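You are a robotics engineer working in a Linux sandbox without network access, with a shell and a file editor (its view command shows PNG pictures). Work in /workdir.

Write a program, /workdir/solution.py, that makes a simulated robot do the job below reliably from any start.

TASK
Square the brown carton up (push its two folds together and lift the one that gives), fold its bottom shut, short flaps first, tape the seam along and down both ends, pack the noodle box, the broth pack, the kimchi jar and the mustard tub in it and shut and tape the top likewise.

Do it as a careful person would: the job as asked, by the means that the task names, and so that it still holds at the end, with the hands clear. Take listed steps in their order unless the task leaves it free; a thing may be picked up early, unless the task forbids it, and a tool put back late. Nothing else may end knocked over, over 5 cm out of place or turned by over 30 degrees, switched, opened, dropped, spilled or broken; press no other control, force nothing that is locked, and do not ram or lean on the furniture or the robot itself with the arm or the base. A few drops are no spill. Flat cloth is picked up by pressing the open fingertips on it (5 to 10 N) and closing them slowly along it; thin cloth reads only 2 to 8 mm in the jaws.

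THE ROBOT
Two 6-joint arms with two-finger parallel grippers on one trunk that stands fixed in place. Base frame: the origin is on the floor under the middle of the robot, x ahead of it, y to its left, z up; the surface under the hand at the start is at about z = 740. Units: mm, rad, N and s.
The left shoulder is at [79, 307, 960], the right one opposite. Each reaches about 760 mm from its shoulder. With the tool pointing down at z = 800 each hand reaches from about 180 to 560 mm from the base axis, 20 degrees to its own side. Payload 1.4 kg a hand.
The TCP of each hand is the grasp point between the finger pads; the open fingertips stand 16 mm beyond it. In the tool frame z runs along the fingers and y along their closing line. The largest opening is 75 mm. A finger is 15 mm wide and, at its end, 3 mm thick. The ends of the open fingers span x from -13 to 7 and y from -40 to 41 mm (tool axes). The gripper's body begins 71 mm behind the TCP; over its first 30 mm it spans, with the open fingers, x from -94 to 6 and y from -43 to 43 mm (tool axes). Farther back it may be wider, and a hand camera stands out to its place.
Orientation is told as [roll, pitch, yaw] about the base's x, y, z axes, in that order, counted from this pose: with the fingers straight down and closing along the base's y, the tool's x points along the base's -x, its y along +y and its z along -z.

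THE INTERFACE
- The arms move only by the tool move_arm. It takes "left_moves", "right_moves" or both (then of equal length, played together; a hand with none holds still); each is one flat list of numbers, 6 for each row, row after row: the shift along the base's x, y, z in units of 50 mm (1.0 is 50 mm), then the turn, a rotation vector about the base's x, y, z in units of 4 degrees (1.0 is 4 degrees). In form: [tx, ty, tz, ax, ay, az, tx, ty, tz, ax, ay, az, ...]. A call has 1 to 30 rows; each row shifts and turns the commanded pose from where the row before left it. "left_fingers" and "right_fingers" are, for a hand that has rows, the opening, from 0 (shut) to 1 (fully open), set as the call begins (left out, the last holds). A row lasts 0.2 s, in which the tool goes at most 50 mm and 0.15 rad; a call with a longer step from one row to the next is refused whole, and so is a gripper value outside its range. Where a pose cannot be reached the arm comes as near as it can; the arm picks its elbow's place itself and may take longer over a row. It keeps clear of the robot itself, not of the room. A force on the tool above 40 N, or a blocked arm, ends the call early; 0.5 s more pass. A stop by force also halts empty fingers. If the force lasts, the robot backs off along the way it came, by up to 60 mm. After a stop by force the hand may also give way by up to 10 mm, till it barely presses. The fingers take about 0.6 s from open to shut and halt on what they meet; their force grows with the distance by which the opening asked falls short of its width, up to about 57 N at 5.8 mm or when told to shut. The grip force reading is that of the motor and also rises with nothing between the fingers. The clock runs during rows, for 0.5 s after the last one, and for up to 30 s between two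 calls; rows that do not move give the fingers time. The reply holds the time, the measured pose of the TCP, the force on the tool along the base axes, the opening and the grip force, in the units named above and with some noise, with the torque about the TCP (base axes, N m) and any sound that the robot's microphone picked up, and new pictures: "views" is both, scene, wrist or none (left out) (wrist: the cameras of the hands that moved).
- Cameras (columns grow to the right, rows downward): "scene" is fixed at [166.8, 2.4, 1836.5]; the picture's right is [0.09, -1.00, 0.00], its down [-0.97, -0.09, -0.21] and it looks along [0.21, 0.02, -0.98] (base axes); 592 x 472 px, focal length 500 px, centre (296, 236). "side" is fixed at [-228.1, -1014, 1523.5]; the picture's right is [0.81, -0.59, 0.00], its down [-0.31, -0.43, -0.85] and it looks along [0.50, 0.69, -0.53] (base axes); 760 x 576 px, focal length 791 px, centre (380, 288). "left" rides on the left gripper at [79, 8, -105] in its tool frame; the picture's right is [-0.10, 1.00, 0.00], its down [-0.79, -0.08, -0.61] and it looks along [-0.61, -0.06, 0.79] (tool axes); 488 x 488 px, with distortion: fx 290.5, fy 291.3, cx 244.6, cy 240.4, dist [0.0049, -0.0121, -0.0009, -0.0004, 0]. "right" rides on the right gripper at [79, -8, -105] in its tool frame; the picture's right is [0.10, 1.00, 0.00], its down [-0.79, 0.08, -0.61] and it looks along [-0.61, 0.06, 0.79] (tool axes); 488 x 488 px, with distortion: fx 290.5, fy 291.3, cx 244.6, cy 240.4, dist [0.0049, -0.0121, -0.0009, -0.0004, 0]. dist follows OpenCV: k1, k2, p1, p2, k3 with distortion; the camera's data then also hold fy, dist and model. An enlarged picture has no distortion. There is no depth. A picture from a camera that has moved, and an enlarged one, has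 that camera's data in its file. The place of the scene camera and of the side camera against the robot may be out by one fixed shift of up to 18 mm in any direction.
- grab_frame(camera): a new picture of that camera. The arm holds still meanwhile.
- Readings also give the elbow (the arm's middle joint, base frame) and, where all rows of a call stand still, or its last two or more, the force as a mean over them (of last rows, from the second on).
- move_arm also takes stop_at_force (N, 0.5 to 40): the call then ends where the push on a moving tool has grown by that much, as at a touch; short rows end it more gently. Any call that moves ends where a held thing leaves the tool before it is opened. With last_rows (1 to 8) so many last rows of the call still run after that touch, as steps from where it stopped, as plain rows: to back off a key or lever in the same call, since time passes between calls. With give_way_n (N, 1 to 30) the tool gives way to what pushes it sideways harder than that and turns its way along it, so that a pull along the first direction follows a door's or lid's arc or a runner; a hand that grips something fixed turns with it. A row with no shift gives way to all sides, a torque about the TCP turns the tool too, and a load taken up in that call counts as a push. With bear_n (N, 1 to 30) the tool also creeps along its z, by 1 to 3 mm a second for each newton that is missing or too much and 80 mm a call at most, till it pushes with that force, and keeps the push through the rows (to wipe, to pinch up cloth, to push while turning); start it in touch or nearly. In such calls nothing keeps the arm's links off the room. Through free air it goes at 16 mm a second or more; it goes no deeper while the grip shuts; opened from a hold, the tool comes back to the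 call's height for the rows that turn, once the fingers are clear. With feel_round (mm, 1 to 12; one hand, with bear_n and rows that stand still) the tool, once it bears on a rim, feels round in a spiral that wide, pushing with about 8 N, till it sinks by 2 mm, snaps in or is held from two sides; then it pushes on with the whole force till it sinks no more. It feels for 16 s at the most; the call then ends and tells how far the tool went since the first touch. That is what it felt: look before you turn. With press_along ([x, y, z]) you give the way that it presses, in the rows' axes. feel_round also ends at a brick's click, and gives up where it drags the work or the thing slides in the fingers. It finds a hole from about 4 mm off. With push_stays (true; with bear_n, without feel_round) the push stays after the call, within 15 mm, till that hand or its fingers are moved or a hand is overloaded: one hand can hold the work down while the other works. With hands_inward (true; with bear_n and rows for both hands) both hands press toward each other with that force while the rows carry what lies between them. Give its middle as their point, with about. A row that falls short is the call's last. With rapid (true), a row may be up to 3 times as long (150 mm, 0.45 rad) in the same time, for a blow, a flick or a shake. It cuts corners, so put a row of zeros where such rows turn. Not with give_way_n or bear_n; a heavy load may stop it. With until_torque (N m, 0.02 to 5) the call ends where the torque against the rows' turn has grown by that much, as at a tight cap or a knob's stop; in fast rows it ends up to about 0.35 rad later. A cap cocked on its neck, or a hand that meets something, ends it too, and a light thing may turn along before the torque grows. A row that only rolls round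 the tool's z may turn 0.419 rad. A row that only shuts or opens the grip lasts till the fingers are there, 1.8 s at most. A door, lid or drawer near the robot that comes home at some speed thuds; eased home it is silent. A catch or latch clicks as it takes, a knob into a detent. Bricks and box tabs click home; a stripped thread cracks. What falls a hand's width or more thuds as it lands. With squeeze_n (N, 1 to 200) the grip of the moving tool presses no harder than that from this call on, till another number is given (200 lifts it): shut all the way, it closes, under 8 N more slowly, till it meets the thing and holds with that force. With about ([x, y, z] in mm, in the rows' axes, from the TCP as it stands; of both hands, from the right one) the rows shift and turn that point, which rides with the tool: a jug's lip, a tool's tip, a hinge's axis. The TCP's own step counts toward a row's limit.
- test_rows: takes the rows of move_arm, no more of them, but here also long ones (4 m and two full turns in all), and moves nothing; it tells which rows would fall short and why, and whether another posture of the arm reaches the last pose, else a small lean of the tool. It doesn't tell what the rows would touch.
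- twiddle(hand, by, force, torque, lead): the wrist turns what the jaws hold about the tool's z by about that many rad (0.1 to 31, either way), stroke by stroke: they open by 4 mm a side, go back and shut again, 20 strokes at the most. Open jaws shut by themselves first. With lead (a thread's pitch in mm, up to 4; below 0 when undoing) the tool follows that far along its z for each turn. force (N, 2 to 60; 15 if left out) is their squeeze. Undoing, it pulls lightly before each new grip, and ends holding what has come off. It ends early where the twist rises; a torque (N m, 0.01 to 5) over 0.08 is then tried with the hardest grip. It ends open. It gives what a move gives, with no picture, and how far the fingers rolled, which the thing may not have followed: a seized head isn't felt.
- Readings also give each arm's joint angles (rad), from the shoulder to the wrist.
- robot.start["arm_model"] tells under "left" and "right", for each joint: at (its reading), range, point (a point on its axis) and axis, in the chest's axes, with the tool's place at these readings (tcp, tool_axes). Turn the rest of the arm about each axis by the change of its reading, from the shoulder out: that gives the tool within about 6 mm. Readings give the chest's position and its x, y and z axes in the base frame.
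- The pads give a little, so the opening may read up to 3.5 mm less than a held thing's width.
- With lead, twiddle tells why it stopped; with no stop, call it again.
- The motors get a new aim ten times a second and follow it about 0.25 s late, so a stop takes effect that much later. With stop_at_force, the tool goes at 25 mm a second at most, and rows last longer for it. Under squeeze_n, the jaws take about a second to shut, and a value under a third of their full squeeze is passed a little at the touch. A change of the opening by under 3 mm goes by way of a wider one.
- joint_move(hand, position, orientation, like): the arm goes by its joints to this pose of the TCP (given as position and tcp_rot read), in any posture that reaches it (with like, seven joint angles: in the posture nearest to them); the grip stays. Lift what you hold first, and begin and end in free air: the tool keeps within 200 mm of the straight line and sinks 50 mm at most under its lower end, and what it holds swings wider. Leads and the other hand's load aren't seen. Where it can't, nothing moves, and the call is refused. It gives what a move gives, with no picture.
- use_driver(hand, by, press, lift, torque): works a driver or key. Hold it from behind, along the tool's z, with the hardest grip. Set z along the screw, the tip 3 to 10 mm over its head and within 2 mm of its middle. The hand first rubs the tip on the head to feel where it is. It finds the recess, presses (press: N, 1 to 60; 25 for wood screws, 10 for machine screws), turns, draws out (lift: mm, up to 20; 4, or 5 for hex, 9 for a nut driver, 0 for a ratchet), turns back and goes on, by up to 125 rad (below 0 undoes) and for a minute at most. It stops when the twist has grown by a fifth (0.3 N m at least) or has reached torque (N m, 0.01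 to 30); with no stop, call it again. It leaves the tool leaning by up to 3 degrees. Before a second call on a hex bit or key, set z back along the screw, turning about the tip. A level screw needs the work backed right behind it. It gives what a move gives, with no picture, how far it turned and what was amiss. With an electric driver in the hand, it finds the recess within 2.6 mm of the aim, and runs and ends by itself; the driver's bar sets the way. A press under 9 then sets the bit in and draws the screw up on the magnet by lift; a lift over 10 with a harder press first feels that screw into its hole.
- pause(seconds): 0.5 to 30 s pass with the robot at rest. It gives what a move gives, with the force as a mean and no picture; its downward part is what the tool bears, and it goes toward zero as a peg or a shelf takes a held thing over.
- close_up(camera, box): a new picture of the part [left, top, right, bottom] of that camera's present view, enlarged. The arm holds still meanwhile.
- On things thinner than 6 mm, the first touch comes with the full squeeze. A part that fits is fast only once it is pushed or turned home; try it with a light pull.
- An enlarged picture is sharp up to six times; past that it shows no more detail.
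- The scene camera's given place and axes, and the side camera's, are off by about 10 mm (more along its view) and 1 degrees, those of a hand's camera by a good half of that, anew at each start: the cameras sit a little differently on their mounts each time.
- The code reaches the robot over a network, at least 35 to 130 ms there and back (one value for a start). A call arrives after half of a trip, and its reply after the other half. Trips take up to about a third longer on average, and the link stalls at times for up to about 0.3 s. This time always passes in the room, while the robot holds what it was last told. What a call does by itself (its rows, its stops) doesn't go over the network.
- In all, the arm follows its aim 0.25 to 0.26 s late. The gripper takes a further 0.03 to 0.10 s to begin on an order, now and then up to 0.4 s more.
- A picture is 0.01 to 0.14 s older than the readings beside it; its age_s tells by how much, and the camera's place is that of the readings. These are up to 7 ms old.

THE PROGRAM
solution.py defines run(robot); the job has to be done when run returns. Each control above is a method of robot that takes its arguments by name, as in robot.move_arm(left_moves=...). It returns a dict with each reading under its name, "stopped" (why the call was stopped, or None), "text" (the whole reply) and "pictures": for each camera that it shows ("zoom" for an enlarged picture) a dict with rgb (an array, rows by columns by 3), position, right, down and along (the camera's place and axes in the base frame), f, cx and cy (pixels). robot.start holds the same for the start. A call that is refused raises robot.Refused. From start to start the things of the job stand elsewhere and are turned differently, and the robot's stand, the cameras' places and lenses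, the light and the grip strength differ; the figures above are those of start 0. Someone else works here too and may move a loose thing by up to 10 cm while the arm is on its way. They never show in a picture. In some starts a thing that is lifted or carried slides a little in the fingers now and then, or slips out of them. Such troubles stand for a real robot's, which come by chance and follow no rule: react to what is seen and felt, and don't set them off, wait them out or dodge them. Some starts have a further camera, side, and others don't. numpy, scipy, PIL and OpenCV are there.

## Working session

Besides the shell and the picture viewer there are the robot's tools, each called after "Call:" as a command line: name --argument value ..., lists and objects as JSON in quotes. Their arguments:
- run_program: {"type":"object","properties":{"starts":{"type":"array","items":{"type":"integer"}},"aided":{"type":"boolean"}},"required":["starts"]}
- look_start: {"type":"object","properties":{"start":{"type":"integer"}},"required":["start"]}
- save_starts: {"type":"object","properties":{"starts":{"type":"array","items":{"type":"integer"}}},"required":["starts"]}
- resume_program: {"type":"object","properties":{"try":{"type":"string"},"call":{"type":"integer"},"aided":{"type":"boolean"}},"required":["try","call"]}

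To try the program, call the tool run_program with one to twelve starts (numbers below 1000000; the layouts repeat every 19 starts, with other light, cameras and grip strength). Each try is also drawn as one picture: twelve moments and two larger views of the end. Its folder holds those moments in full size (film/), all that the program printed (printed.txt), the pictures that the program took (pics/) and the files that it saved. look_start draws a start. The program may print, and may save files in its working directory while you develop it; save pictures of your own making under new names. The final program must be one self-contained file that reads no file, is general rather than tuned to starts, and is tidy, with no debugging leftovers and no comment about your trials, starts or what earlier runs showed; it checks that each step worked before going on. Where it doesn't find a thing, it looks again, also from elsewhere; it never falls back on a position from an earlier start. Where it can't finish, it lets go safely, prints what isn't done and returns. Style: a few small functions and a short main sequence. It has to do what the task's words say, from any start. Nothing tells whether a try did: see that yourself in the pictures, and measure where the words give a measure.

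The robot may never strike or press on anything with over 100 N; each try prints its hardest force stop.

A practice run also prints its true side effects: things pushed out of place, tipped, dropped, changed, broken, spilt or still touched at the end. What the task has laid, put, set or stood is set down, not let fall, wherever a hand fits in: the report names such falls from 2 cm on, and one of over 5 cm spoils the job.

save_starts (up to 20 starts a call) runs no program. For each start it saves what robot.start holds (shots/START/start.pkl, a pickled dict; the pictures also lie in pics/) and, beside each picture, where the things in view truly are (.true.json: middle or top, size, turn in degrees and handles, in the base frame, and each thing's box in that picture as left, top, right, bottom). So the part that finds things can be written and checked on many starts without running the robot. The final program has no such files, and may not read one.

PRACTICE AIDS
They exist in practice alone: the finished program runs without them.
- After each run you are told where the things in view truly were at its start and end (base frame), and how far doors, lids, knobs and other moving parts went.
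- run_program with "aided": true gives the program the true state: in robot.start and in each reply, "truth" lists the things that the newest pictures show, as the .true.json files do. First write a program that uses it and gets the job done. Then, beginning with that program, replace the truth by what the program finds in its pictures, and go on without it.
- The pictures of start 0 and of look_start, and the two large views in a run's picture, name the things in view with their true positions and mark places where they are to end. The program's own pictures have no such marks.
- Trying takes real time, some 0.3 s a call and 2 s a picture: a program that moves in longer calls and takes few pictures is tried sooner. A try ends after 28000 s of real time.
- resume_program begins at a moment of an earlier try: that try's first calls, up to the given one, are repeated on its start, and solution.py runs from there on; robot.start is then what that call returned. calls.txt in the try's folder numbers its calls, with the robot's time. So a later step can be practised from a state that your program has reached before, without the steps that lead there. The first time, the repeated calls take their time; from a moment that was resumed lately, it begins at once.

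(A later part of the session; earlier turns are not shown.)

```bash
cd /workdir && cat src/tape.py; cat exp/steps2.py; cat build.sh
```

```text
# ---------------------------------------------------------------- taping

class Gun:
    """The tape gun. Its frame starts in the handle, with its length toward the roller."""

    ROLL, ROLLER, WEIGHT_AT, HALF_WIDTH, RADIUS = vec(130, 26, 0), vec(234, -35, 29), vec(118, 10, 29), 23, 10
    CARRY = vec(25, 0, 27), DOWN
    WORK = vec(50, 0, 27), aim(vec(0.4, 0, -1), X)

    def __init__(self, scene):
        self.scene, self.hand, self.grip, self.strip = scene, scene.rig.right, None, None
        self.place = self.home = self.search(Frame(scene.edge.at(150)[0], scene.carton.origin[1] - 300))
        self.hand.go(*self.hand.rise(960))

    def search(self, near):
        found = self.scene.search(self.hand, GUN, [near.moved(a, b) for b in (0, -120, 120) for a in (0, 120)])
        check(found, 'the tape gun is not in sight')
        return found

    def sight(self, grip, above):
        """Look at the gun from above a grip; gives how far it lies from where it was thought to lie."""
        hand, place = self.hand, self.place
        hand.go(*hand.route(place.world(grip[0]) + above * Z, place.axes @ grip[1], TABLE + 27 + above, TCP), jaws=OPENING)
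        seen = self.scene.close_view(hand).find(GUN, place, 130, 20, 3) or self.search(place)
        self.place = Frame(*seen.origin[:2], seen.azimuth, np.clip(seen.origin[2], TABLE - 2, TABLE + 8))
        return seen.distance(place)

    def seize(self, grip):
        """Close in on the handle by the hand's camera and grip it."""
        hand = self.hand
        check([self.sight(grip, above) for above in (75, 75, 40)][-1] < 15, 'the tape gun is not where it was')
        if self.grip is None and self.place.distance(self.home) > 35:
            self.home = self.place
        hand.go(self.lying(self.place, grip, 0), jaws=50, speed=80)
        hand.grip(0, rows=5, squeeze_n=200)
        check(17 < hand.width < 27, 'the fingers missed the tape gun')
        self.grip, self.strip = grip, None
        hand.holds, hand.weight, hand.centre = 'tape gun', 3.8, grip[1].T @ (self.WEIGHT_AT - grip[0])

    def lying(self, place, grip, lift):
        P = place.world(grip[0]) + lift * Z
        return self.hand.pose(P, self.hand.leaned(P, place.axes @ grip[1], TCP), point=TCP)

    def release(self):
        """Set the gun down at its place."""
        hand, place = self.hand, self.place
        hand.go(self.lying(place, self.grip, 12), speed=120)
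        hand.weight = 0
        hand.go(self.lying(place, self.grip, -1), speed=40)
        hand.grip(60)
        hand.holds = None
        hand.go(self.lying(place, self.grip, 100))

    def lay(self, goal):
        """Shift and turn the gun on the table."""
        self.seize(self.CARRY)
        start, self.place = self.place, Frame(*goal.origin[:2], goal.azimuth, self.place.origin[2])
        rolls = [place.moved(*self.ROLL) for place in (start, self.place)]
        self.hand.go(*[self.lying(rolls[0].toward(rolls[1], k / 5).moved(*-self.ROLL), self.CARRY, 14) for k in range(6)], speed=120)
        self.release()

    def ready_place(self):
        """Where the gun must lie for the wrist to grip it the other way round, as taping needs."""
        x, y, _ = self.home.world(self.ROLL) - SHOULDER['right']
        y = min(y + 30, self.scene.station.origin[1] - SHOULDER['right'][1] - 260)
        x = min(x, np.sqrt(480 ** 2 - y ** 2))
        return Frame(*SHOULDER['right'][:2] + (x, y), azimuth_of((x, y)) + 66).moved(*-self.ROLL)

    def take(self):
        """Pick the gun up for taping."""
        ready = self.ready_place()
        if self.place.distance(ready) < 40:
            self.sight(self.WORK, 75)
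        if self.place.distance(ready) > 40 or not -8 < self.place.azimuth - ready.azimuth < 25:
            self.lay(ready)
        self.seize(self.WORK)
        self.hand.go(self.lying(self.place, self.WORK, 60), self.lying(self.place, self.WORK, 150), speed=150)

    def put_down(self):
        """Take the gun away from the strip that it was laying, if any, and lay it in its place."""
        if self.strip:
            self.hand.go(self.strip.waiting())
            self.hand.go(*self.hand.swing(self.lying(self.place, self.grip, 150)))
        self.release()
        self.hand.go(*self.hand.rise(930))


class Strip:
    """One strip of tape, laid by feel. Places are the roller's: along the seam, across it and above the flaps' hinges."""

    END, TOP, DEPTH = OUTER_LONG / 2 + Gun.RADIUS, CARD + Gun.RADIUS, -54

    def __init__(self, gun, seam):
        self.hand, self.seam, self.tilt, self.drift = gun.hand, seam, 25, ZERO
        self.roller = Gun.WORK[1].T @ (Gun.ROLLER - Gun.WORK[0])

    def where(self):
        return self.seam.local(self.hand.where(self.roller))

    def axes(self, tilt):
        """The tool's axes with the gun standing on the seam, its handle leaning ahead by a tilt."""
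        self.tilt, along = tilt, self.seam.along
        length, side = -cos(tilt) * Z - sin(tilt) * along, sin(tilt) * Z - cos(tilt) * along
        return np.column_stack([length, side, np.cross(length, side)]) @ Gun.WORK[1]

    def aim(self, place, tilt, push=ZERO):
        return self.hand.pose(self.seam.world(place), self.axes(tilt), self.seam.axes @ push, self.roller)

    def waiting(self):
        return self.aim(vec(-60, 190, 1030 - self.seam.origin[2]), 25)

    def go(self, *steps, speed=70):
        self.hand.go(*[self.aim(vec(*place), tilt) for *place, tilt in steps], speed=speed)

    def feel(self, place, tilt, push, tries=6):
        return self.seam.local(self.hand.bear(self.seam.world(place), self.axes(tilt), self.seam.axes @ push, self.roller, tries))

    def gauge(self, inward, level):
        """Ease off a face of the carton that lies at a known level, and correct the roller's place in the hand by it."""
        self.hand.go(self.aim(self.where() - self.drift, self.tilt, 2 * inward), speed=60)
        error = np.clip((self.where() - level) @ inward, -22, 22) * inward
        self.roller = self.roller - self.hand.axes.T @ self.seam.axes @ error

    def roll(self, steps, inward, force=6.5):
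        """Roll through places on a face of the carton, pressing on it."""
        def level(v):
            return v - (v @ inward) * inward

        start = self.where()
        self.drift = level(self.drift)
        for *place, tilt in steps:
            place = self.where() + level(place - self.where())
            self.hand.go(self.aim(place - self.drift, tilt, force * inward), speed=60)
            self.drift = np.clip(self.drift + level(self.where() - place) / 2, -15, 15)
            check(abs((self.where() - start) @ inward) < 30, 'the tape gun ran off the carton')

    def line_up(self):
        """Find the seam: touch the top beside it, and then the long wall twice with the end of the roller."""
        self.go((-72, 42, 75, 18), (-72, 42, 42, 18), speed=180)
        self.feel(vec(-72, 42, 28), 18, -6 * Z)
        self.gauge(-Z, self.TOP * Z)
        self.go((-72, 42, 35, 18), (-72, 132, 35, 20), speed=180)
        touches = []
        for along in (-72, 55):
            self.go((along, 132, -18, 20), speed=200)
            touches.append(self.feel(vec(along, 118, -18), 20, -2.5 * Y, 4))
            self.go((*touches[-1] + 20 * Y, 20))
        wall = Frame(*self.seam.world(np.mean(touches, 0))[:2], self.seam.azimuth + azimuth_of(touches[1] - touches[0]), self.seam.origin[2])
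        self.seam = wall.moved(wall.local(self.seam.origin)[0], -Gun.HALF_WIDTH - OUTER_SHORT / 2)

    def rips(self):
        """The tape is heard to rip off the roll once for each two centimetres that stick."""
        heard = self.hand.rig.listen()
        check('snap' not in heard, 'the tape tore')
        return heard.count('rip')

    def stick(self, heights, tilt, inward, force):
        """Roll over an end wall till enough tape has stuck, if need be again a little to either side."""
        rips = 0
        for sidestep in (9, -18, 0):
            self.roll([(0, 0, z, tilt) for z in heights], inward, force)
            rips += self.rips()
            if rips >= 2:
                return
            here, self.seam = self.where() - self.drift - 8 * inward, self.seam.moved(b=sidestep)
            self.go((*here, tilt), (*here[:2], heights[0] - self.drift[2], tilt))
        raise Failed('the tape did not stick to an end wall')

    def up_first_end(self):
        self.go((-165, 125, -18, 12), (-165, 0, self.DEPTH, 10), speed=180)
        self.feel(vec(-140, 0, self.DEPTH), 10, 2.5 * X)
        self.stick([self.DEPTH, *np.linspace(self.DEPTH + 2, -9, 5)], 10, X, 6.5)
        self.gauge(X, -self.END * X)

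    def onto_top(self):
        self.go((-130, 0, -5, 10), (-128, 0, 26, 14), (-99, 0, 26, 18), (-99, 0, 15, 18))
        self.drift = ZERO
        self.along_top(-99, -99)
        self.along_top(-86, -72)

    def along_top(self, first, last):
        places = np.linspace(first, last, 2 + (last - first) // 15)
        self.roll([(along, 0, 0, np.interp(along, (-30, 55), (18, 43))) for along in places], -Z)

    def down_last_end(self):
        self.gauge(-Z, self.TOP * Z)
        self.go((103, 0, 26, 47), (143, 0, 26, 50), (143, 0, -16, 50))
        self.drift = np.clip(self.where() - (143, 0, -16), -10, 10)
        self.feel(vec(126, 0, -16) - self.drift, 50, -1.5 * X, 5)
        self.roll([(0, 0, -14, 50)], -X, 3.5)
        self.stick(np.linspace(-13, self.DEPTH, 5), 50, -X, 6)

    def cut(self):
        """Tip the gun onto its blade till the tape is heard to snap."""
        for tilt in (44, 36, 28, 20):
            if 'snap' not in self.hand.rig.heard:
                self.roll([(0, 0, self.DEPTH, tilt)], -X, 4)

    def withdraw(self):
        """Take the gun off whichever face it is on, and up."""
        place = self.where()
        off = place + 18 * unit(np.r_[place[:2] * (abs(place[:2]) > (100, 80)), 1])
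        self.go((*off, self.tilt), (*off[:2], max(off[2], 30), self.tilt), (*place[:2], max(off[2], 70), min(self.tilt, 35)), speed=100)


def hold_both_flaps(hand, seam):
    """Press both long flaps shut, one with each finger."""
    R = aim(slant(-seam.along, 42), seam.along)
    hand.go(*hand.swing(hand.pose(seam.at(20, 0, 110), R)), jaws=OPENING)
    hand.go(*[hand.pose(seam.at(20, 0, z), R, -push * Z) for z, push in ((55, 0), (25, 5), (12, 10))], speed=60)
    hand.go(hand.pose(seam.at(20), R, -22 * Z), jaws=41, speed=25)
    check(abs(seam.local(hand.where())[2]) < 12, 'the long flaps would not shut')


def change_hold(hand, seam):
    """Take the hand off the seam and out of the gun's way; gives the aims that then hold the carton behind the gun."""
    R, P = aim(slant(-seam.along, 42), seam.along), seam.at(-35, -36)
    ways = (turn(Z, azimuth) @ X for azimuth in range(-95, -40, 5))
    Q = next((Q for Q in (aim(slant(way, 46), -way) for way in ways) if hand.reaches(P, Q)), R)
    hand.go(hand.pose(seam.at(20), R), hand.pose(seam.at(20, 0, 35), R), hand.pose(seam.at(0, -90, 40), Q), speed=120)
    return [hand.pose(P + 25 * Z, Q), hand.pose(P + 2 * Z, Q), hand.pose(P, Q, 3 * seam.along - 23 * Z)]


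def lay_strip(rig, strip):
    """Up one end, along the top and down the other end, while the left hand holds the carton."""
    hold_both_flaps(rig.left, strip.seam)
    strip.line_up()
    rig.listen()
    strip.up_first_end()
    strip.onto_top()
    check(strip.rips() >= 1, 'the tape did not stick to the flaps')
    hold = change_hold(rig.left, strip.seam)
    strip.along_top(-57, 55)
    rig.left.go(*hold, speed=60)
    strip.along_top(68, 97)
    check(strip.rips() >= 6, 'the tape did not stick along the seam')
    strip.down_last_end()
    strip.cut()


def tape(scene, height, squeeze):
    """Turn the carton so that the gun's handle will pass the left arm, and tape its seam."""
    turn_to(scene, height, azimuth_of(SHOULDER['left'] - scene.station.origin) + 17, squeeze)
    rig, gun, shut = scene.rig, scene.gun, standing(height + CARD)
    scene.state = shut + folded(height, 49, 49)
    gun.take()
    gun.strip = strip = Strip(gun, scene.carton.moved(z=height))
    rig.right.go(*rig.right.swing(strip.waiting()), speed=150)
    try:
        lay_strip(rig, strip)
    finally:
        strip.withdraw()
        rig.left.relax()
        rig.left.go(*rig.left.rise(TABLE + height + 75), speed=100)
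        rig.park(rig.left)
    check('snap' in rig.listen(), 'the tape was not cut')
    gun.put_down()
    scene.find_carton(shut)
    check(scene.is_shut(), 'the flaps did not stay shut')


def put_gun_back(scene):
    gun = scene.gun
    gun.lay(gun.home)
    gun.sight(gun.CARRY, 75)
    scene.rig.park()
    check(gun.place.distance(gun.home) < 25 and abs(gun.place.azimuth - gun.home.azimuth) < 15, 'the tape gun is not back in its place')
def _ends(scene):
    if int(os.getcwd().split('start')[-1]) % 3 == 1:
        try: photograph_ends(scene)
        except Exception as e: log('ends failed', e); back_off(scene)
run = stepper(after={13: _ends})
#!/bin/bash
# build.sh [final | extra files...] : concatenates src files into solution.py
cd /workdir; S="src/kin.py src/motion.py src/vision.py src/scene.py src/goods.py src/carton.py src/tape.py src/main.py"
if [ "$1" = final ]; then cat $S > solution.py; else cat $S src/dev.py "$@" > solution.py; fi
mkdir -p /tmp/chk; cd /tmp/chk; python3 -c "import runpy; assert runpy.run_path('/workdir/solution.py')['run']" && python3 /workdir/tools/names.py && echo built
```

```bash
cd /workdir && cat src/dev.py; cat sum.sh lg.sh mt.sh tp.sh pv.sh
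```

```text
# ---- development helpers
import json, pickle, traceback, functools
np.set_printoptions(precision=1, suppress=True, linewidth=200)
_LOG = open('log.txt', 'a')
_RIG = []
def log(*a):
    print(*a, file=_LOG, flush=True)
def show(v):
    if isinstance(v, Frame): return 'F(%.0f,%.0f,%.0f|%.0f)' % (*v.origin, v.azimuth)
    if isinstance(v, np.ndarray): return str(np.round(v)).replace('. ', ' ').replace('.]', ']') if v.ndim == 1 else 'R'
    if isinstance(v, (tuple, list)): return '(' + ','.join(map(show, v[:4])) + ')'
    if isinstance(v, float): return '%.2f' % v
    if isinstance(v, (str, int, bool, np.bool_)) or v is None: return str(v)
    return v.side[0] if isinstance(v, Hand) else ''
def now(): return '%3.0f#%d' % (_RIG[0].last['t'], _RIG[0].robot.n) if _RIG else ''
def traced(owner, name, extra=None):
    f = owner[name] if isinstance(owner, dict) else getattr(owner, name)
    def g(*a, **k):
        head = name + ' ' + ' '.join(filter(None, map(show, a)))
        try: r = f(*a, **k)
        except Exception as e:
            log(now(), head, 'FAILED', type(e).__name__, str(e)[:150]); raise
        log(now(), head, '->', show(r), extra(*a) if extra else '')
        return r
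    if isinstance(owner, dict): owner[name] = g
    else: setattr(owner, name, g)
TRUTH = {}
class Counting:
    def __init__(self, robot, n=0):
        self.robot, self.n, self.start, self.Refused = robot, n, robot.start, robot.Refused
        self.note(robot.start)
    def note(self, r):
        self.seen = {t['name'].replace('brown carton ', ''): t for t in r.get('truth', [])}
        TRUTH.update(self.seen)
    def __getattr__(self, name):
        def call(**k):
            self.n += 1
            r = self.latest = getattr(self.robot, name)(**k); self.note(r)
            return r
        return call
_MOVES = open('moves.txt', 'a')
_BOX = [None]; _STRIP = []
def boxtruth():
    T = _RIG[0].robot.seen
    for a, b in (('front wall', 'back wall'), ('left wall', 'right wall')):
        if a in T and b in T:
            c = (vec(*T[a]['centre']) + T[b]['centre']) / 2; d = vec(*T[b]['centre']) - T[a]['centre']
            v = np.r_[c, (azimuth_of(d) + (90 if a[0] == 'f' else 0)) % 180]
            break
    else:
        t = T.get('inside top') or T.get('brown carton')
        if not t: return ''
        v = np.r_[t['centre'], t['yaw'] % 180]
    s = 'BOX' + show(v) + ' ' + ' '.join(x for x in angles().split('TRUE')[0].split() if not x.endswith('=90'))
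    if s == _BOX[0]: return ''
    _BOX[0] = s
    return s
def true_roller():
    T = _RIG[0].robot.seen; g = T.get('red tape gun'); hand = _RIG[0].right
    if not g or 'front wall' not in T or 'back wall' not in T or not g.get('handles'): return ''
    c = (vec(*T['front wall']['centre']) + T['back wall']['centre']) / 2; d = vec(*T['back wall']['centre']) - T['front wall']['centre']
    box = Frame(*c[:2], azimuth_of(d) + 90, c[2] + 56).facing(_STRIP[0].seam.azimuth)
    H = vec(*g['handles'][0]); G = hand.axes @ Gun.WORK[1].T
    G = Rotation.from_rotvec(np.cross(unit(G @ vec(93.7, 17.6, 0)), unit(vec(*g['centre']) - H))).as_matrix() @ G
    return ' T' + show(box.local(H + G @ vec(234, -35, 0)))
_play = Rig.play
def _traced_play(rig, paths, *a, **k):
    try: return _play(rig, paths, *a, **k)
    finally:
        r = rig.last
        worst = {h: min(slack(h.side, *p) for p in path) for h, path in paths.items()}
        s = ' | '.join('%s tip%s F%s w%.0f%s' % (h.side[0], show(h.where()), show(h.read('force')), h.width, ' SLACK%.2f' % worst[h] if worst[h] < 0.01 else '') for h in paths)
        if _STRIP and rig.right.holds == 'tape gun' and rig.right in paths: s += ' ROLLER' + show(_STRIP[0].where()) + true_roller()
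        print(now(), traceback.extract_stack()[-3].name, s, str(r['stopped'] or '').replace('the force on the tool changed by as much as was asked', 'TOUCH')[:45 if 'asked' in str(r['stopped']) else 130], *[l for l in r['text'].split('\n') if 'heard' in l or 'reach' in l], boxtruth(), file=_MOVES, flush=True)
Rig.play = _traced_play
def angles():
    T = _RIG[0].robot.seen; s = []
    for n in ('right wall', 'left wall'):
        if n in T: s.append('%s=%.0f' % (n[0] + 'W', T[n]['now']))
    for e in ('bottom', 'top'):
        s += ['%s=%.0f' % (n[0] + e[0].upper(), T[k]['now']) for n in ('left', 'right', 'front', 'back') for k in ['%s %s flap' % (n, e)] if k in T and abs(T[k]['now']) > 3]
    if 'front wall' in T and 'back wall' in T: s.append('TRUE' + show((vec(*T['front wall']['centre']) + T['back wall']['centre']) / 2))
    return ' '.join(s)
_N = [0]
def keep(tag, view, shapes=()):
    im = cv2.resize(view.rgb[..., ::-1], None, fx=1.5, fy=1.5)
    for shape, f in shapes:
        if f:
            for u in view.project(view.outline([f.world(p) for p in shape.parts])[0]): cv2.circle(im, (int((u[0] + .5) * 1.5), int((u[1] + .5) * 1.5)), 1, (255, 0, 255), -1)
    _N[0] += 1
    cv2.imwrite('s%02d_%s.jpg' % (_N[0], tag), im)
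_view = View.__init__
_PICS = []
def _view_init(self, picture, shift=ZERO):
    _view(self, picture, shift)
    self.rgb = picture['rgb'] if picture.get('dist') is None else cv2.undistort(picture['rgb'], self.lens, np.array(picture['dist'], float))
    self.number = _RIG[0].robot.n
View.__init__ = _view_init
_find = View.find
def _view_find(self, shape, *a, **k):
    f = _find(self, shape, *a, **k)
    if self.rgb.shape[0] == self.rgb.shape[1]:
        name = ([n for n, s in GROCERIES.items() if s is shape] + ['red tape gun'])[0]; t = TRUTH.get(name)
        log(now(), '  wrist', name[:8], show(f), 'true', t and (t.get('handles', [t['centre']])[0], t['yaw'], t['tilt']))
        keep(name[:3], self, [(shape, f)])
    return f
View.find = _view_find
_FITS = []
_match = Scene.match_carton
def _match_carton(scene, state):
    r = _match(scene, state); _FITS.append(r[0]); return r
Scene.match_carton = _match_carton
def _after_carton(scene, *states):
    keep('box', scene.view, [(scene.shape, scene.carton)] + [(GROCERIES[n], f) for n, f in scene.things.items()])
    s = 'h%.0f misfit %s %s' % (scene.shape.size[2], ' '.join('%.1f' % f for f in _FITS), angles()); _FITS.clear()
    return s
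import os, glob, time
class _P(pickle.Pickler):
    def persistent_id(self, o):
        if isinstance(o, type) and globals().get(o.__name__) is o and o.__module__ == __name__: return o.__name__
        if o is FLAT: return 'FLAT'
class _U(pickle.Unpickler):
    def persistent_load(self, name): return globals()[name]
def _key(r): return np.r_[r['t'], r['left_position'], r['right_position']]
def save(scene, k):
    rig = scene.rig; view, robot, last = scene.view, rig.robot, rig.last
    robot.pause(seconds=0.5); last = rig.last = robot.latest
    scene.view = rig.robot = rig.last = None
    name = '/workdir/states/%s_%d' % (os.path.basename(os.getcwd()), robot.n)
    with open(name + '.pkl', 'wb') as f: _P(f).dump((scene, k, robot.n, TRUTH))
    np.save(name + '.npy', _key(last))
    scene.view, rig.robot, rig.last = view, robot, last
    log(now(), '======== SAVED step', k)
def load(robot):
    names = sorted(glob.glob('/workdir/states/*.npy'), reverse=True)
    name = min(names, key=lambda n: round(norm((np.load(n) - _key(robot.start)) * (3, 1, 1, 1, 1, 1, 1))))
    scene, k, n, truth = _U(open(name[:-3] + 'pkl', 'rb')).load()
    TRUTH.update(truth)
    scene.rig.robot, scene.rig.last = Counting(robot, n), robot.start
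    _RIG[:] = [scene.rig]
    log('resumed', name, k, norm(np.load(name) - _key(robot.start)))
    scene.look()
    if scene.gun and scene.gun.grip: scene.gun.grip = Gun.WORK
    return scene, k
def stepper(upto=99, after={}):
    def run(robot):
        t0 = time.time()
        try:
            scene, k = load(robot) if robot.start['t'] > 1 else (Scene(Rig(robot)), 0)
            for k in range(k, min(upto, len(JOB))):
                _, driver, *step = JOB[k]
                driver(scene, *[globals().get(getattr(s, '__name__', ''), s) for s in step])
                if k in after: after[k](scene)
                save(scene, k + 1)
            log('DONE')
        except Exception:
            log(''.join(traceback.format_exc().splitlines(True)[-9:])[-600:])
            try: snap('fail')
            except Exception: pass
        log('real time %.0f' % (time.time() - t0))
    return run
def snap(tag, camera='scene'):
    keep(tag, View(_RIG[0].picture(camera)))
_rig = Rig.__init__
def _rig_init(self, robot):
    _RIG[:] = [self]; _rig(self, Counting(robot))
Rig.__init__ = _rig_init
traced(Scene, 'find_carton', _after_carton)
traced(Scene, 'place_camera', lambda s: show(s.shift))
traced(Scene, 'find_limits', lambda s: show(s.leaflet) + show(s.edge))
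traced(Hand, 'bear')
for _n in ('line_up', 'down_last_end', 'gauge'): traced(Strip, _n, lambda s, *a: show(s.seam) + ' roller' + show(s.roller - Gun.WORK[1].T @ (Gun.ROLLER - Gun.WORK[0])) + ' at' + show(s.where()))
for _n in ('seize', 'lay', 'take', 'put_down'): traced(Gun, _n, lambda s, *a: show(s.place) + ' w%.1f' % s.hand.width)
traced(globals(), 'survey', lambda s: show(s.station) + ' '.join(n[:3] + show(f) + str(TRUTH.get(n, {}).get('centre', '')) for n, f in s.things.items()))
traced(globals(), 'pick_up', lambda s, h, *a: 'w%.1f mount%s' % (h.width, show(h.mount)))
traced(globals(), 'let_go', lambda h, *a: show(h.where()))
traced(globals(), 'find_packed'); traced(globals(), 'stow', lambda s, *a: show(s.error)); traced(globals(), 'take_again'); traced(Strip, 'rips'); traced(Scene, 'is_shut')
for _n in ('pry', 'plan_move', 'drag', 'square_up', 'stand_up', 'fold_short_flaps', 'fold_long_flaps', 'swivel', 'lay_down', 'pack', 'hold_both_flaps', 'tape', 'back_off'): traced(globals(), _n)
_roll = Strip.aim
def _strip_aim(s, place, tilt, push=ZERO):
    _STRIP[:] = [s]; return _roll(s, place, tilt, push)
Strip.aim = _strip_aim
def photograph_ends(scene):
    box = scene.carton
    for hand in scene.rig.hands:
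        end = box.at(hand.sign * 113, 0, scene.shape.size[2] - 30); out = hand.sign * box.along
        P = end + 150 * out + 60 * Z; R = hand.leaned(P, aim(slant(-out, 25), -out if False else out))
        hand.go(*hand.route(P, R, TABLE + 300), jaws=OPENING)
        snap('end' + hand.side[0], hand.side)
        hand.go(*hand.rise(TABLE + 300))
    scene.rig.park()
def guarded(f):
    def run(robot):
        try: f(robot)
        except Exception: log(traceback.format_exc()[-700:])
    return run
_offset = fingertip_offset
def fingertip_offset(view, poses):
    d = _offset(view, poses); tips = np.vstack([finger(-1, 0), finger(1, 0)])
    fits = [view.fit([tips], p + d, R, vec(15, 15, 0.01, 0.01, 0.01, 3), 12, 'grey', 'not grey') for p, R in poses]
    log('tips', *[show(f[0] - p) + '%.2f' % f[2] for f, (p, R) in zip(fits, poses)])
    keep('tips', view, [(Shape([p + d + tips @ R.T], 1, '', 1), Frame(0, 0, 0, 0)) for p, R in poses])
    return d
#!/bin/bash
# sum.sh RUN : one line or so per start
cd /workdir; for d in $(ls -d runs/$1_start* | sort -t t -k3 -n); do n=${d##*start}; echo "$n (L$((n%19))) $(grep -o 'SAVED step.*' $d/log.txt | tail -1) $(tail -1 $d/log.txt) sim $(grep -o '^ *[0-9]*#[0-9]*' $d/log.txt | tail -1)"; grep -E "FAILED" $d/log.txt | awk '{k=$0; sub(/^[^F]*FAILED/,"",k); sub(/.*FAILED/,"",k); if (k!=p) print "     " $0; p=k}' | cut -c1-${W:-200}; done
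#!/bin/bash
# lg.sh start [lines] : log of the newest run of a start
cd /workdir; d=$(ls -d runs/*_start$1 | tail -1); echo "== $d"; tail -${2:-60} $d/log.txt | cut -c1-${W:-190}
#!/bin/bash
# mt.sh start t0 t1 : moves between two sim times, compact
cd /workdir; d=$(ls -d runs/*_start$1 | tail -1); [ -n "$RUN" ] && d=runs/${RUN}_start$1
awk -F'#' -v a=$2 -v b=$3 '$1>=a && $1<=b' $d/moves.txt | sed -E 's/w22//; s/ +/ /g; s/\[ /[/g; s/; the commanded.*one//; s/r tip\[[^]]*\] (F.*ROLLER)/\1/' | if [ -z "$ANG" ]; then sed -E 's/ [lrfb][WBT]=[0-9-]*//g'; else cat; fi | cut -c1-${W:-130}
#!/bin/bash
# tp.sh RUN START [first last] : compact taping moves after each change_hold
awk '/change_hold/{f=1;n=0;print "\n--"} f&&n<'${4:-27}'{if(n>='${3:-8}')print;n++}' /workdir/runs/$1_start$2/moves.txt | sed -E 's/w22//; s/ +/ /g; s/\[ /[/g; s/r tip\[[^]]*\] (F.*ROLLER)/\1/; s/ [lrfb][WBT]=[0-9-]*//g; s/^ ?[0-9]*#[0-9]* //; s/ROLLER//; s/heard: //; s/^roll //; s/ *$//; s/ (871|79[0-9]) / /' | cut -c1-70 | tr '\n' ';' | sed 's/;--;/\n/g'; echo
#!/bin/bash
# pv.sh cols scale start:glob ... : montage of saved pictures of the newest runs
cd /workdir; c=$1; s=$2; shift 2; f=""; for a in "$@"; do d=$(ls -d runs/*_start${a%%:*} | tail -1); f="$f $(ls $d/${a#*:})"; done; python3 tools/cat.py view/a.png $c $s $f
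```

```bash
cd /workdir && W=170 ./sum.sh 071 2>&1 | head -90
```

```text
21 (L2) SAVED step 13 real time 1746 sim 1180#552
     380#162 bear r [ 398 -300  909] R [1 2 0] [169  34  66] 4 FAILED Failed the right hand did not meet the carton
     1060#489 rips  FAILED Failed the tape tore
     1180#552 put_down  FAILED Failed stopped in row 3 (right hand): the held thing left the tool; the commanded pose is now the measured one
25 (L6) SAVED step 8 real time 1175 sim 789#372
     576#267 pick_up r broth pack (0.00,[ 0  0 45],R) 965.50 FAILED Failed the fingers missed the broth pack
28 (L9) SAVED step 13 real time 2251 sim 1512#742
     596#274 pick_up l broth pack (0.00,[ 0  0 45],R) 875 FAILED Failed the broth pack is not where it was
     964#410 hold_both_flaps l F(406,-166,856|142) FAILED Failed the long flaps would not shut
     967#413 tape 115.50 9 FAILED Failed stopped in row 3 (left hand): the held thing left the tool; the commanded pose is now the measured one
     1119#507 rips  FAILED Failed the tape tore
     1476#723 bear r [ 394 -319  838] R [1 2 0] [164  32  63] 4 FAILED Failed the right hand did not meet the carton
29 (L10) SAVED step 15 real time 1699 sim 1081#505
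31 (L12) SAVED step 5 real time 1277 sim 863#420
     344#132 fold_long_flaps 187.00 FAILED Failed a long flap would not give
     405#152 swivel 187.00 F(430,-147,740|149) 6 FAILED Failed a pose was out of reach
     488#202 tape 187.00 6 FAILED Failed the carton would not turn
     497#206 swivel 187.00 F(430,-147,740|149) 6 FAILED Failed a pose was out of reach
     581#256 tape 187.00 6 FAILED Failed the carton would not turn
     590#260 swivel 187.00 F(430,-147,740|149) 6 FAILED Failed a pose was out of reach
     673#310 tape 187.00 6 FAILED Failed the carton would not turn
     682#314 swivel 187.00 F(430,-147,740|149) 6 FAILED Failed a pose was out of reach
     767#364 tape 187.00 6 FAILED Failed the carton would not turn
     776#368 swivel 187.00 F(430,-147,740|149) 6 FAILED Failed a pose was out of reach
     860#418 tape 187.00 6 FAILED Failed the carton would not turn
32 (L13) SAVED step 13 real time 2219 sim 1462#736
     966#438 rips  FAILED Failed the tape tore
     1462#736 back_off  FAILED Failed a pose was out of reach
33 (L14) SAVED step 10 real time 1365 sim 939#417
     604#273 pack noodle box FAILED Failed the right hand cannot grip the noodle box
     722#328 pick_up r broth pack (0.00,[ 0  0 45],R) 965.50 FAILED Failed the fingers missed the broth pack
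     822#370 pick_up l kimchi jar (0.00,[ 0  0 41],R) 875 FAILED Failed the kimchi jar is not where it was
     932#412 pick_up l mustard tub (0.00,[ 0  0 21],R) 875 FAILED Failed the mustard tub is not where it was
     939#417 back_off  FAILED Failed stopped in row 3 (left hand): the force on the tool passed its limit at 40 N (the readings are from after the stop); the commanded po
34 (L15) SAVED step 9 real time 1413 sim 977#473
     592#271 pick_up l broth pack (1.00,[ 0  0 43],R) 875 FAILED Failed the broth pack is not where it was
     764#351 pack kimchi jar FAILED Failed the right hand cannot grip the kimchi jar
35 (L16) SAVED step 13 real time 1858 sim 1241#580
     382#162 take  FAILED Failed stopped in row 7 (right hand): the held thing left the tool; the commanded pose is now the measured one
     759#346 pick_up r broth pack (0.00,[ 0  0 45],R) 965.50 FAILED Failed the fingers missed the broth pack
     1088#490 rips  FAILED Failed the tape tore
     1241#580 put_down  FAILED Failed stopped in row 30 (right hand): the held thing left the tool; the commanded pose is now the measured one
38 (L0) SAVED step 11 real time 1672 sim 1133#499
     836#364 let_go r 79.11 819.00 FAILED Failed the kimchi jar would not go down to its place
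     1001#432 fold_short_flaps 115.50 FAILED Failed stopped in row 19 (right hand): the force on the tool passed its limit at 63 N (the readings are from after the stop);
     1030#446 fold_short_flaps 115.50 FAILED Failed stopped in row 20 (right hand): the force on the tool passed its limit at 63 N (the readings are from after the stop);
     1058#460 fold_short_flaps 115.50 FAILED Failed stopped in row 20 (right hand): the force on the tool passed its limit at 54 N (the readings are from after the stop);
     1088#474 fold_short_flaps 115.50 FAILED Failed stopped in row 20 (right hand): the force on the tool passed its limit at 60 N (the readings are from after the stop);
     1117#488 fold_short_flaps 115.50 FAILED Failed stopped in row 20 (right hand): the force on the tool passed its limit at 61 N (the readings are from after the stop);
39 (L1) SAVED step 15 real time 2680 sim 1945#952
      36#18 pick_up l mustard tub (0.00,[ 0  0 21],R) 875 FAILED Failed the mustard tub is not where it was
     440#207 rips  FAILED Failed the tape tore
     601#300 down_last_end  FAILED Failed the tape gun ran off the carton
     988#493 pick_up r broth pack (0.00,[ 0  0 45],R) 965.50 FAILED Failed stopped in row 3 (right hand): the force on the tool passed its limit at 40 N (the readings are
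     1043#521 pack broth pack FAILED Failed stopped in row 11 (right hand): the held thing left the tool; the commanded pose is now the measured one
     1224#604 pick_up r kimchi jar (0.00,[ 0  0 41],R) 965.50 FAILED Failed the kimchi jar is not where it was
     1254#618 pick_up r kimchi jar (0.00,[ 0  0 41],R) 965.50 FAILED Failed the fingers missed the kimchi jar
     1393#678 pack mustard tub FAILED Failed stopped in row 26 (right hand): the held thing left the tool; the commanded pose is now the measured one
     1481#706 pack mustard tub FAILED Failed stopped in row 8 (right hand): the held thing left the tool; the commanded pose is now the measured one
     1647#772 take  FAILED Failed stopped in row 7 (right hand): the held thing left the tool; the commanded pose is now the measured one
     1761#838 tape 115.50 9 FAILED Failed the tape did not stick to the flaps
43 (L5) SAVED step 10 real time 1893 sim 1285#581
     378#161 bear r [ 381 -284  909] R [2 2 0] [180  38  70] 4 FAILED Failed the right hand did not meet the carton
     794#376 pick_up l broth pack (0.00,[ 0  0 45],R) 875 FAILED Failed the broth pack is not where it was
     886#420 pack broth pack FAILED Failed the right hand cannot grip the broth pack
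     1028#477 let_go r 72.35 814.76 FAILED Failed the kimchi jar would not go down to its place
     1124#513 pick_up l mustard tub (0.00,[ 0  0 21],R) 875 FAILED Failed the mustard tub is not where it was
     1274#574 pack mustard tub FAILED Failed stopped in row 9 (left hand): the held thing left the tool; the commanded pose is now the measured one
```

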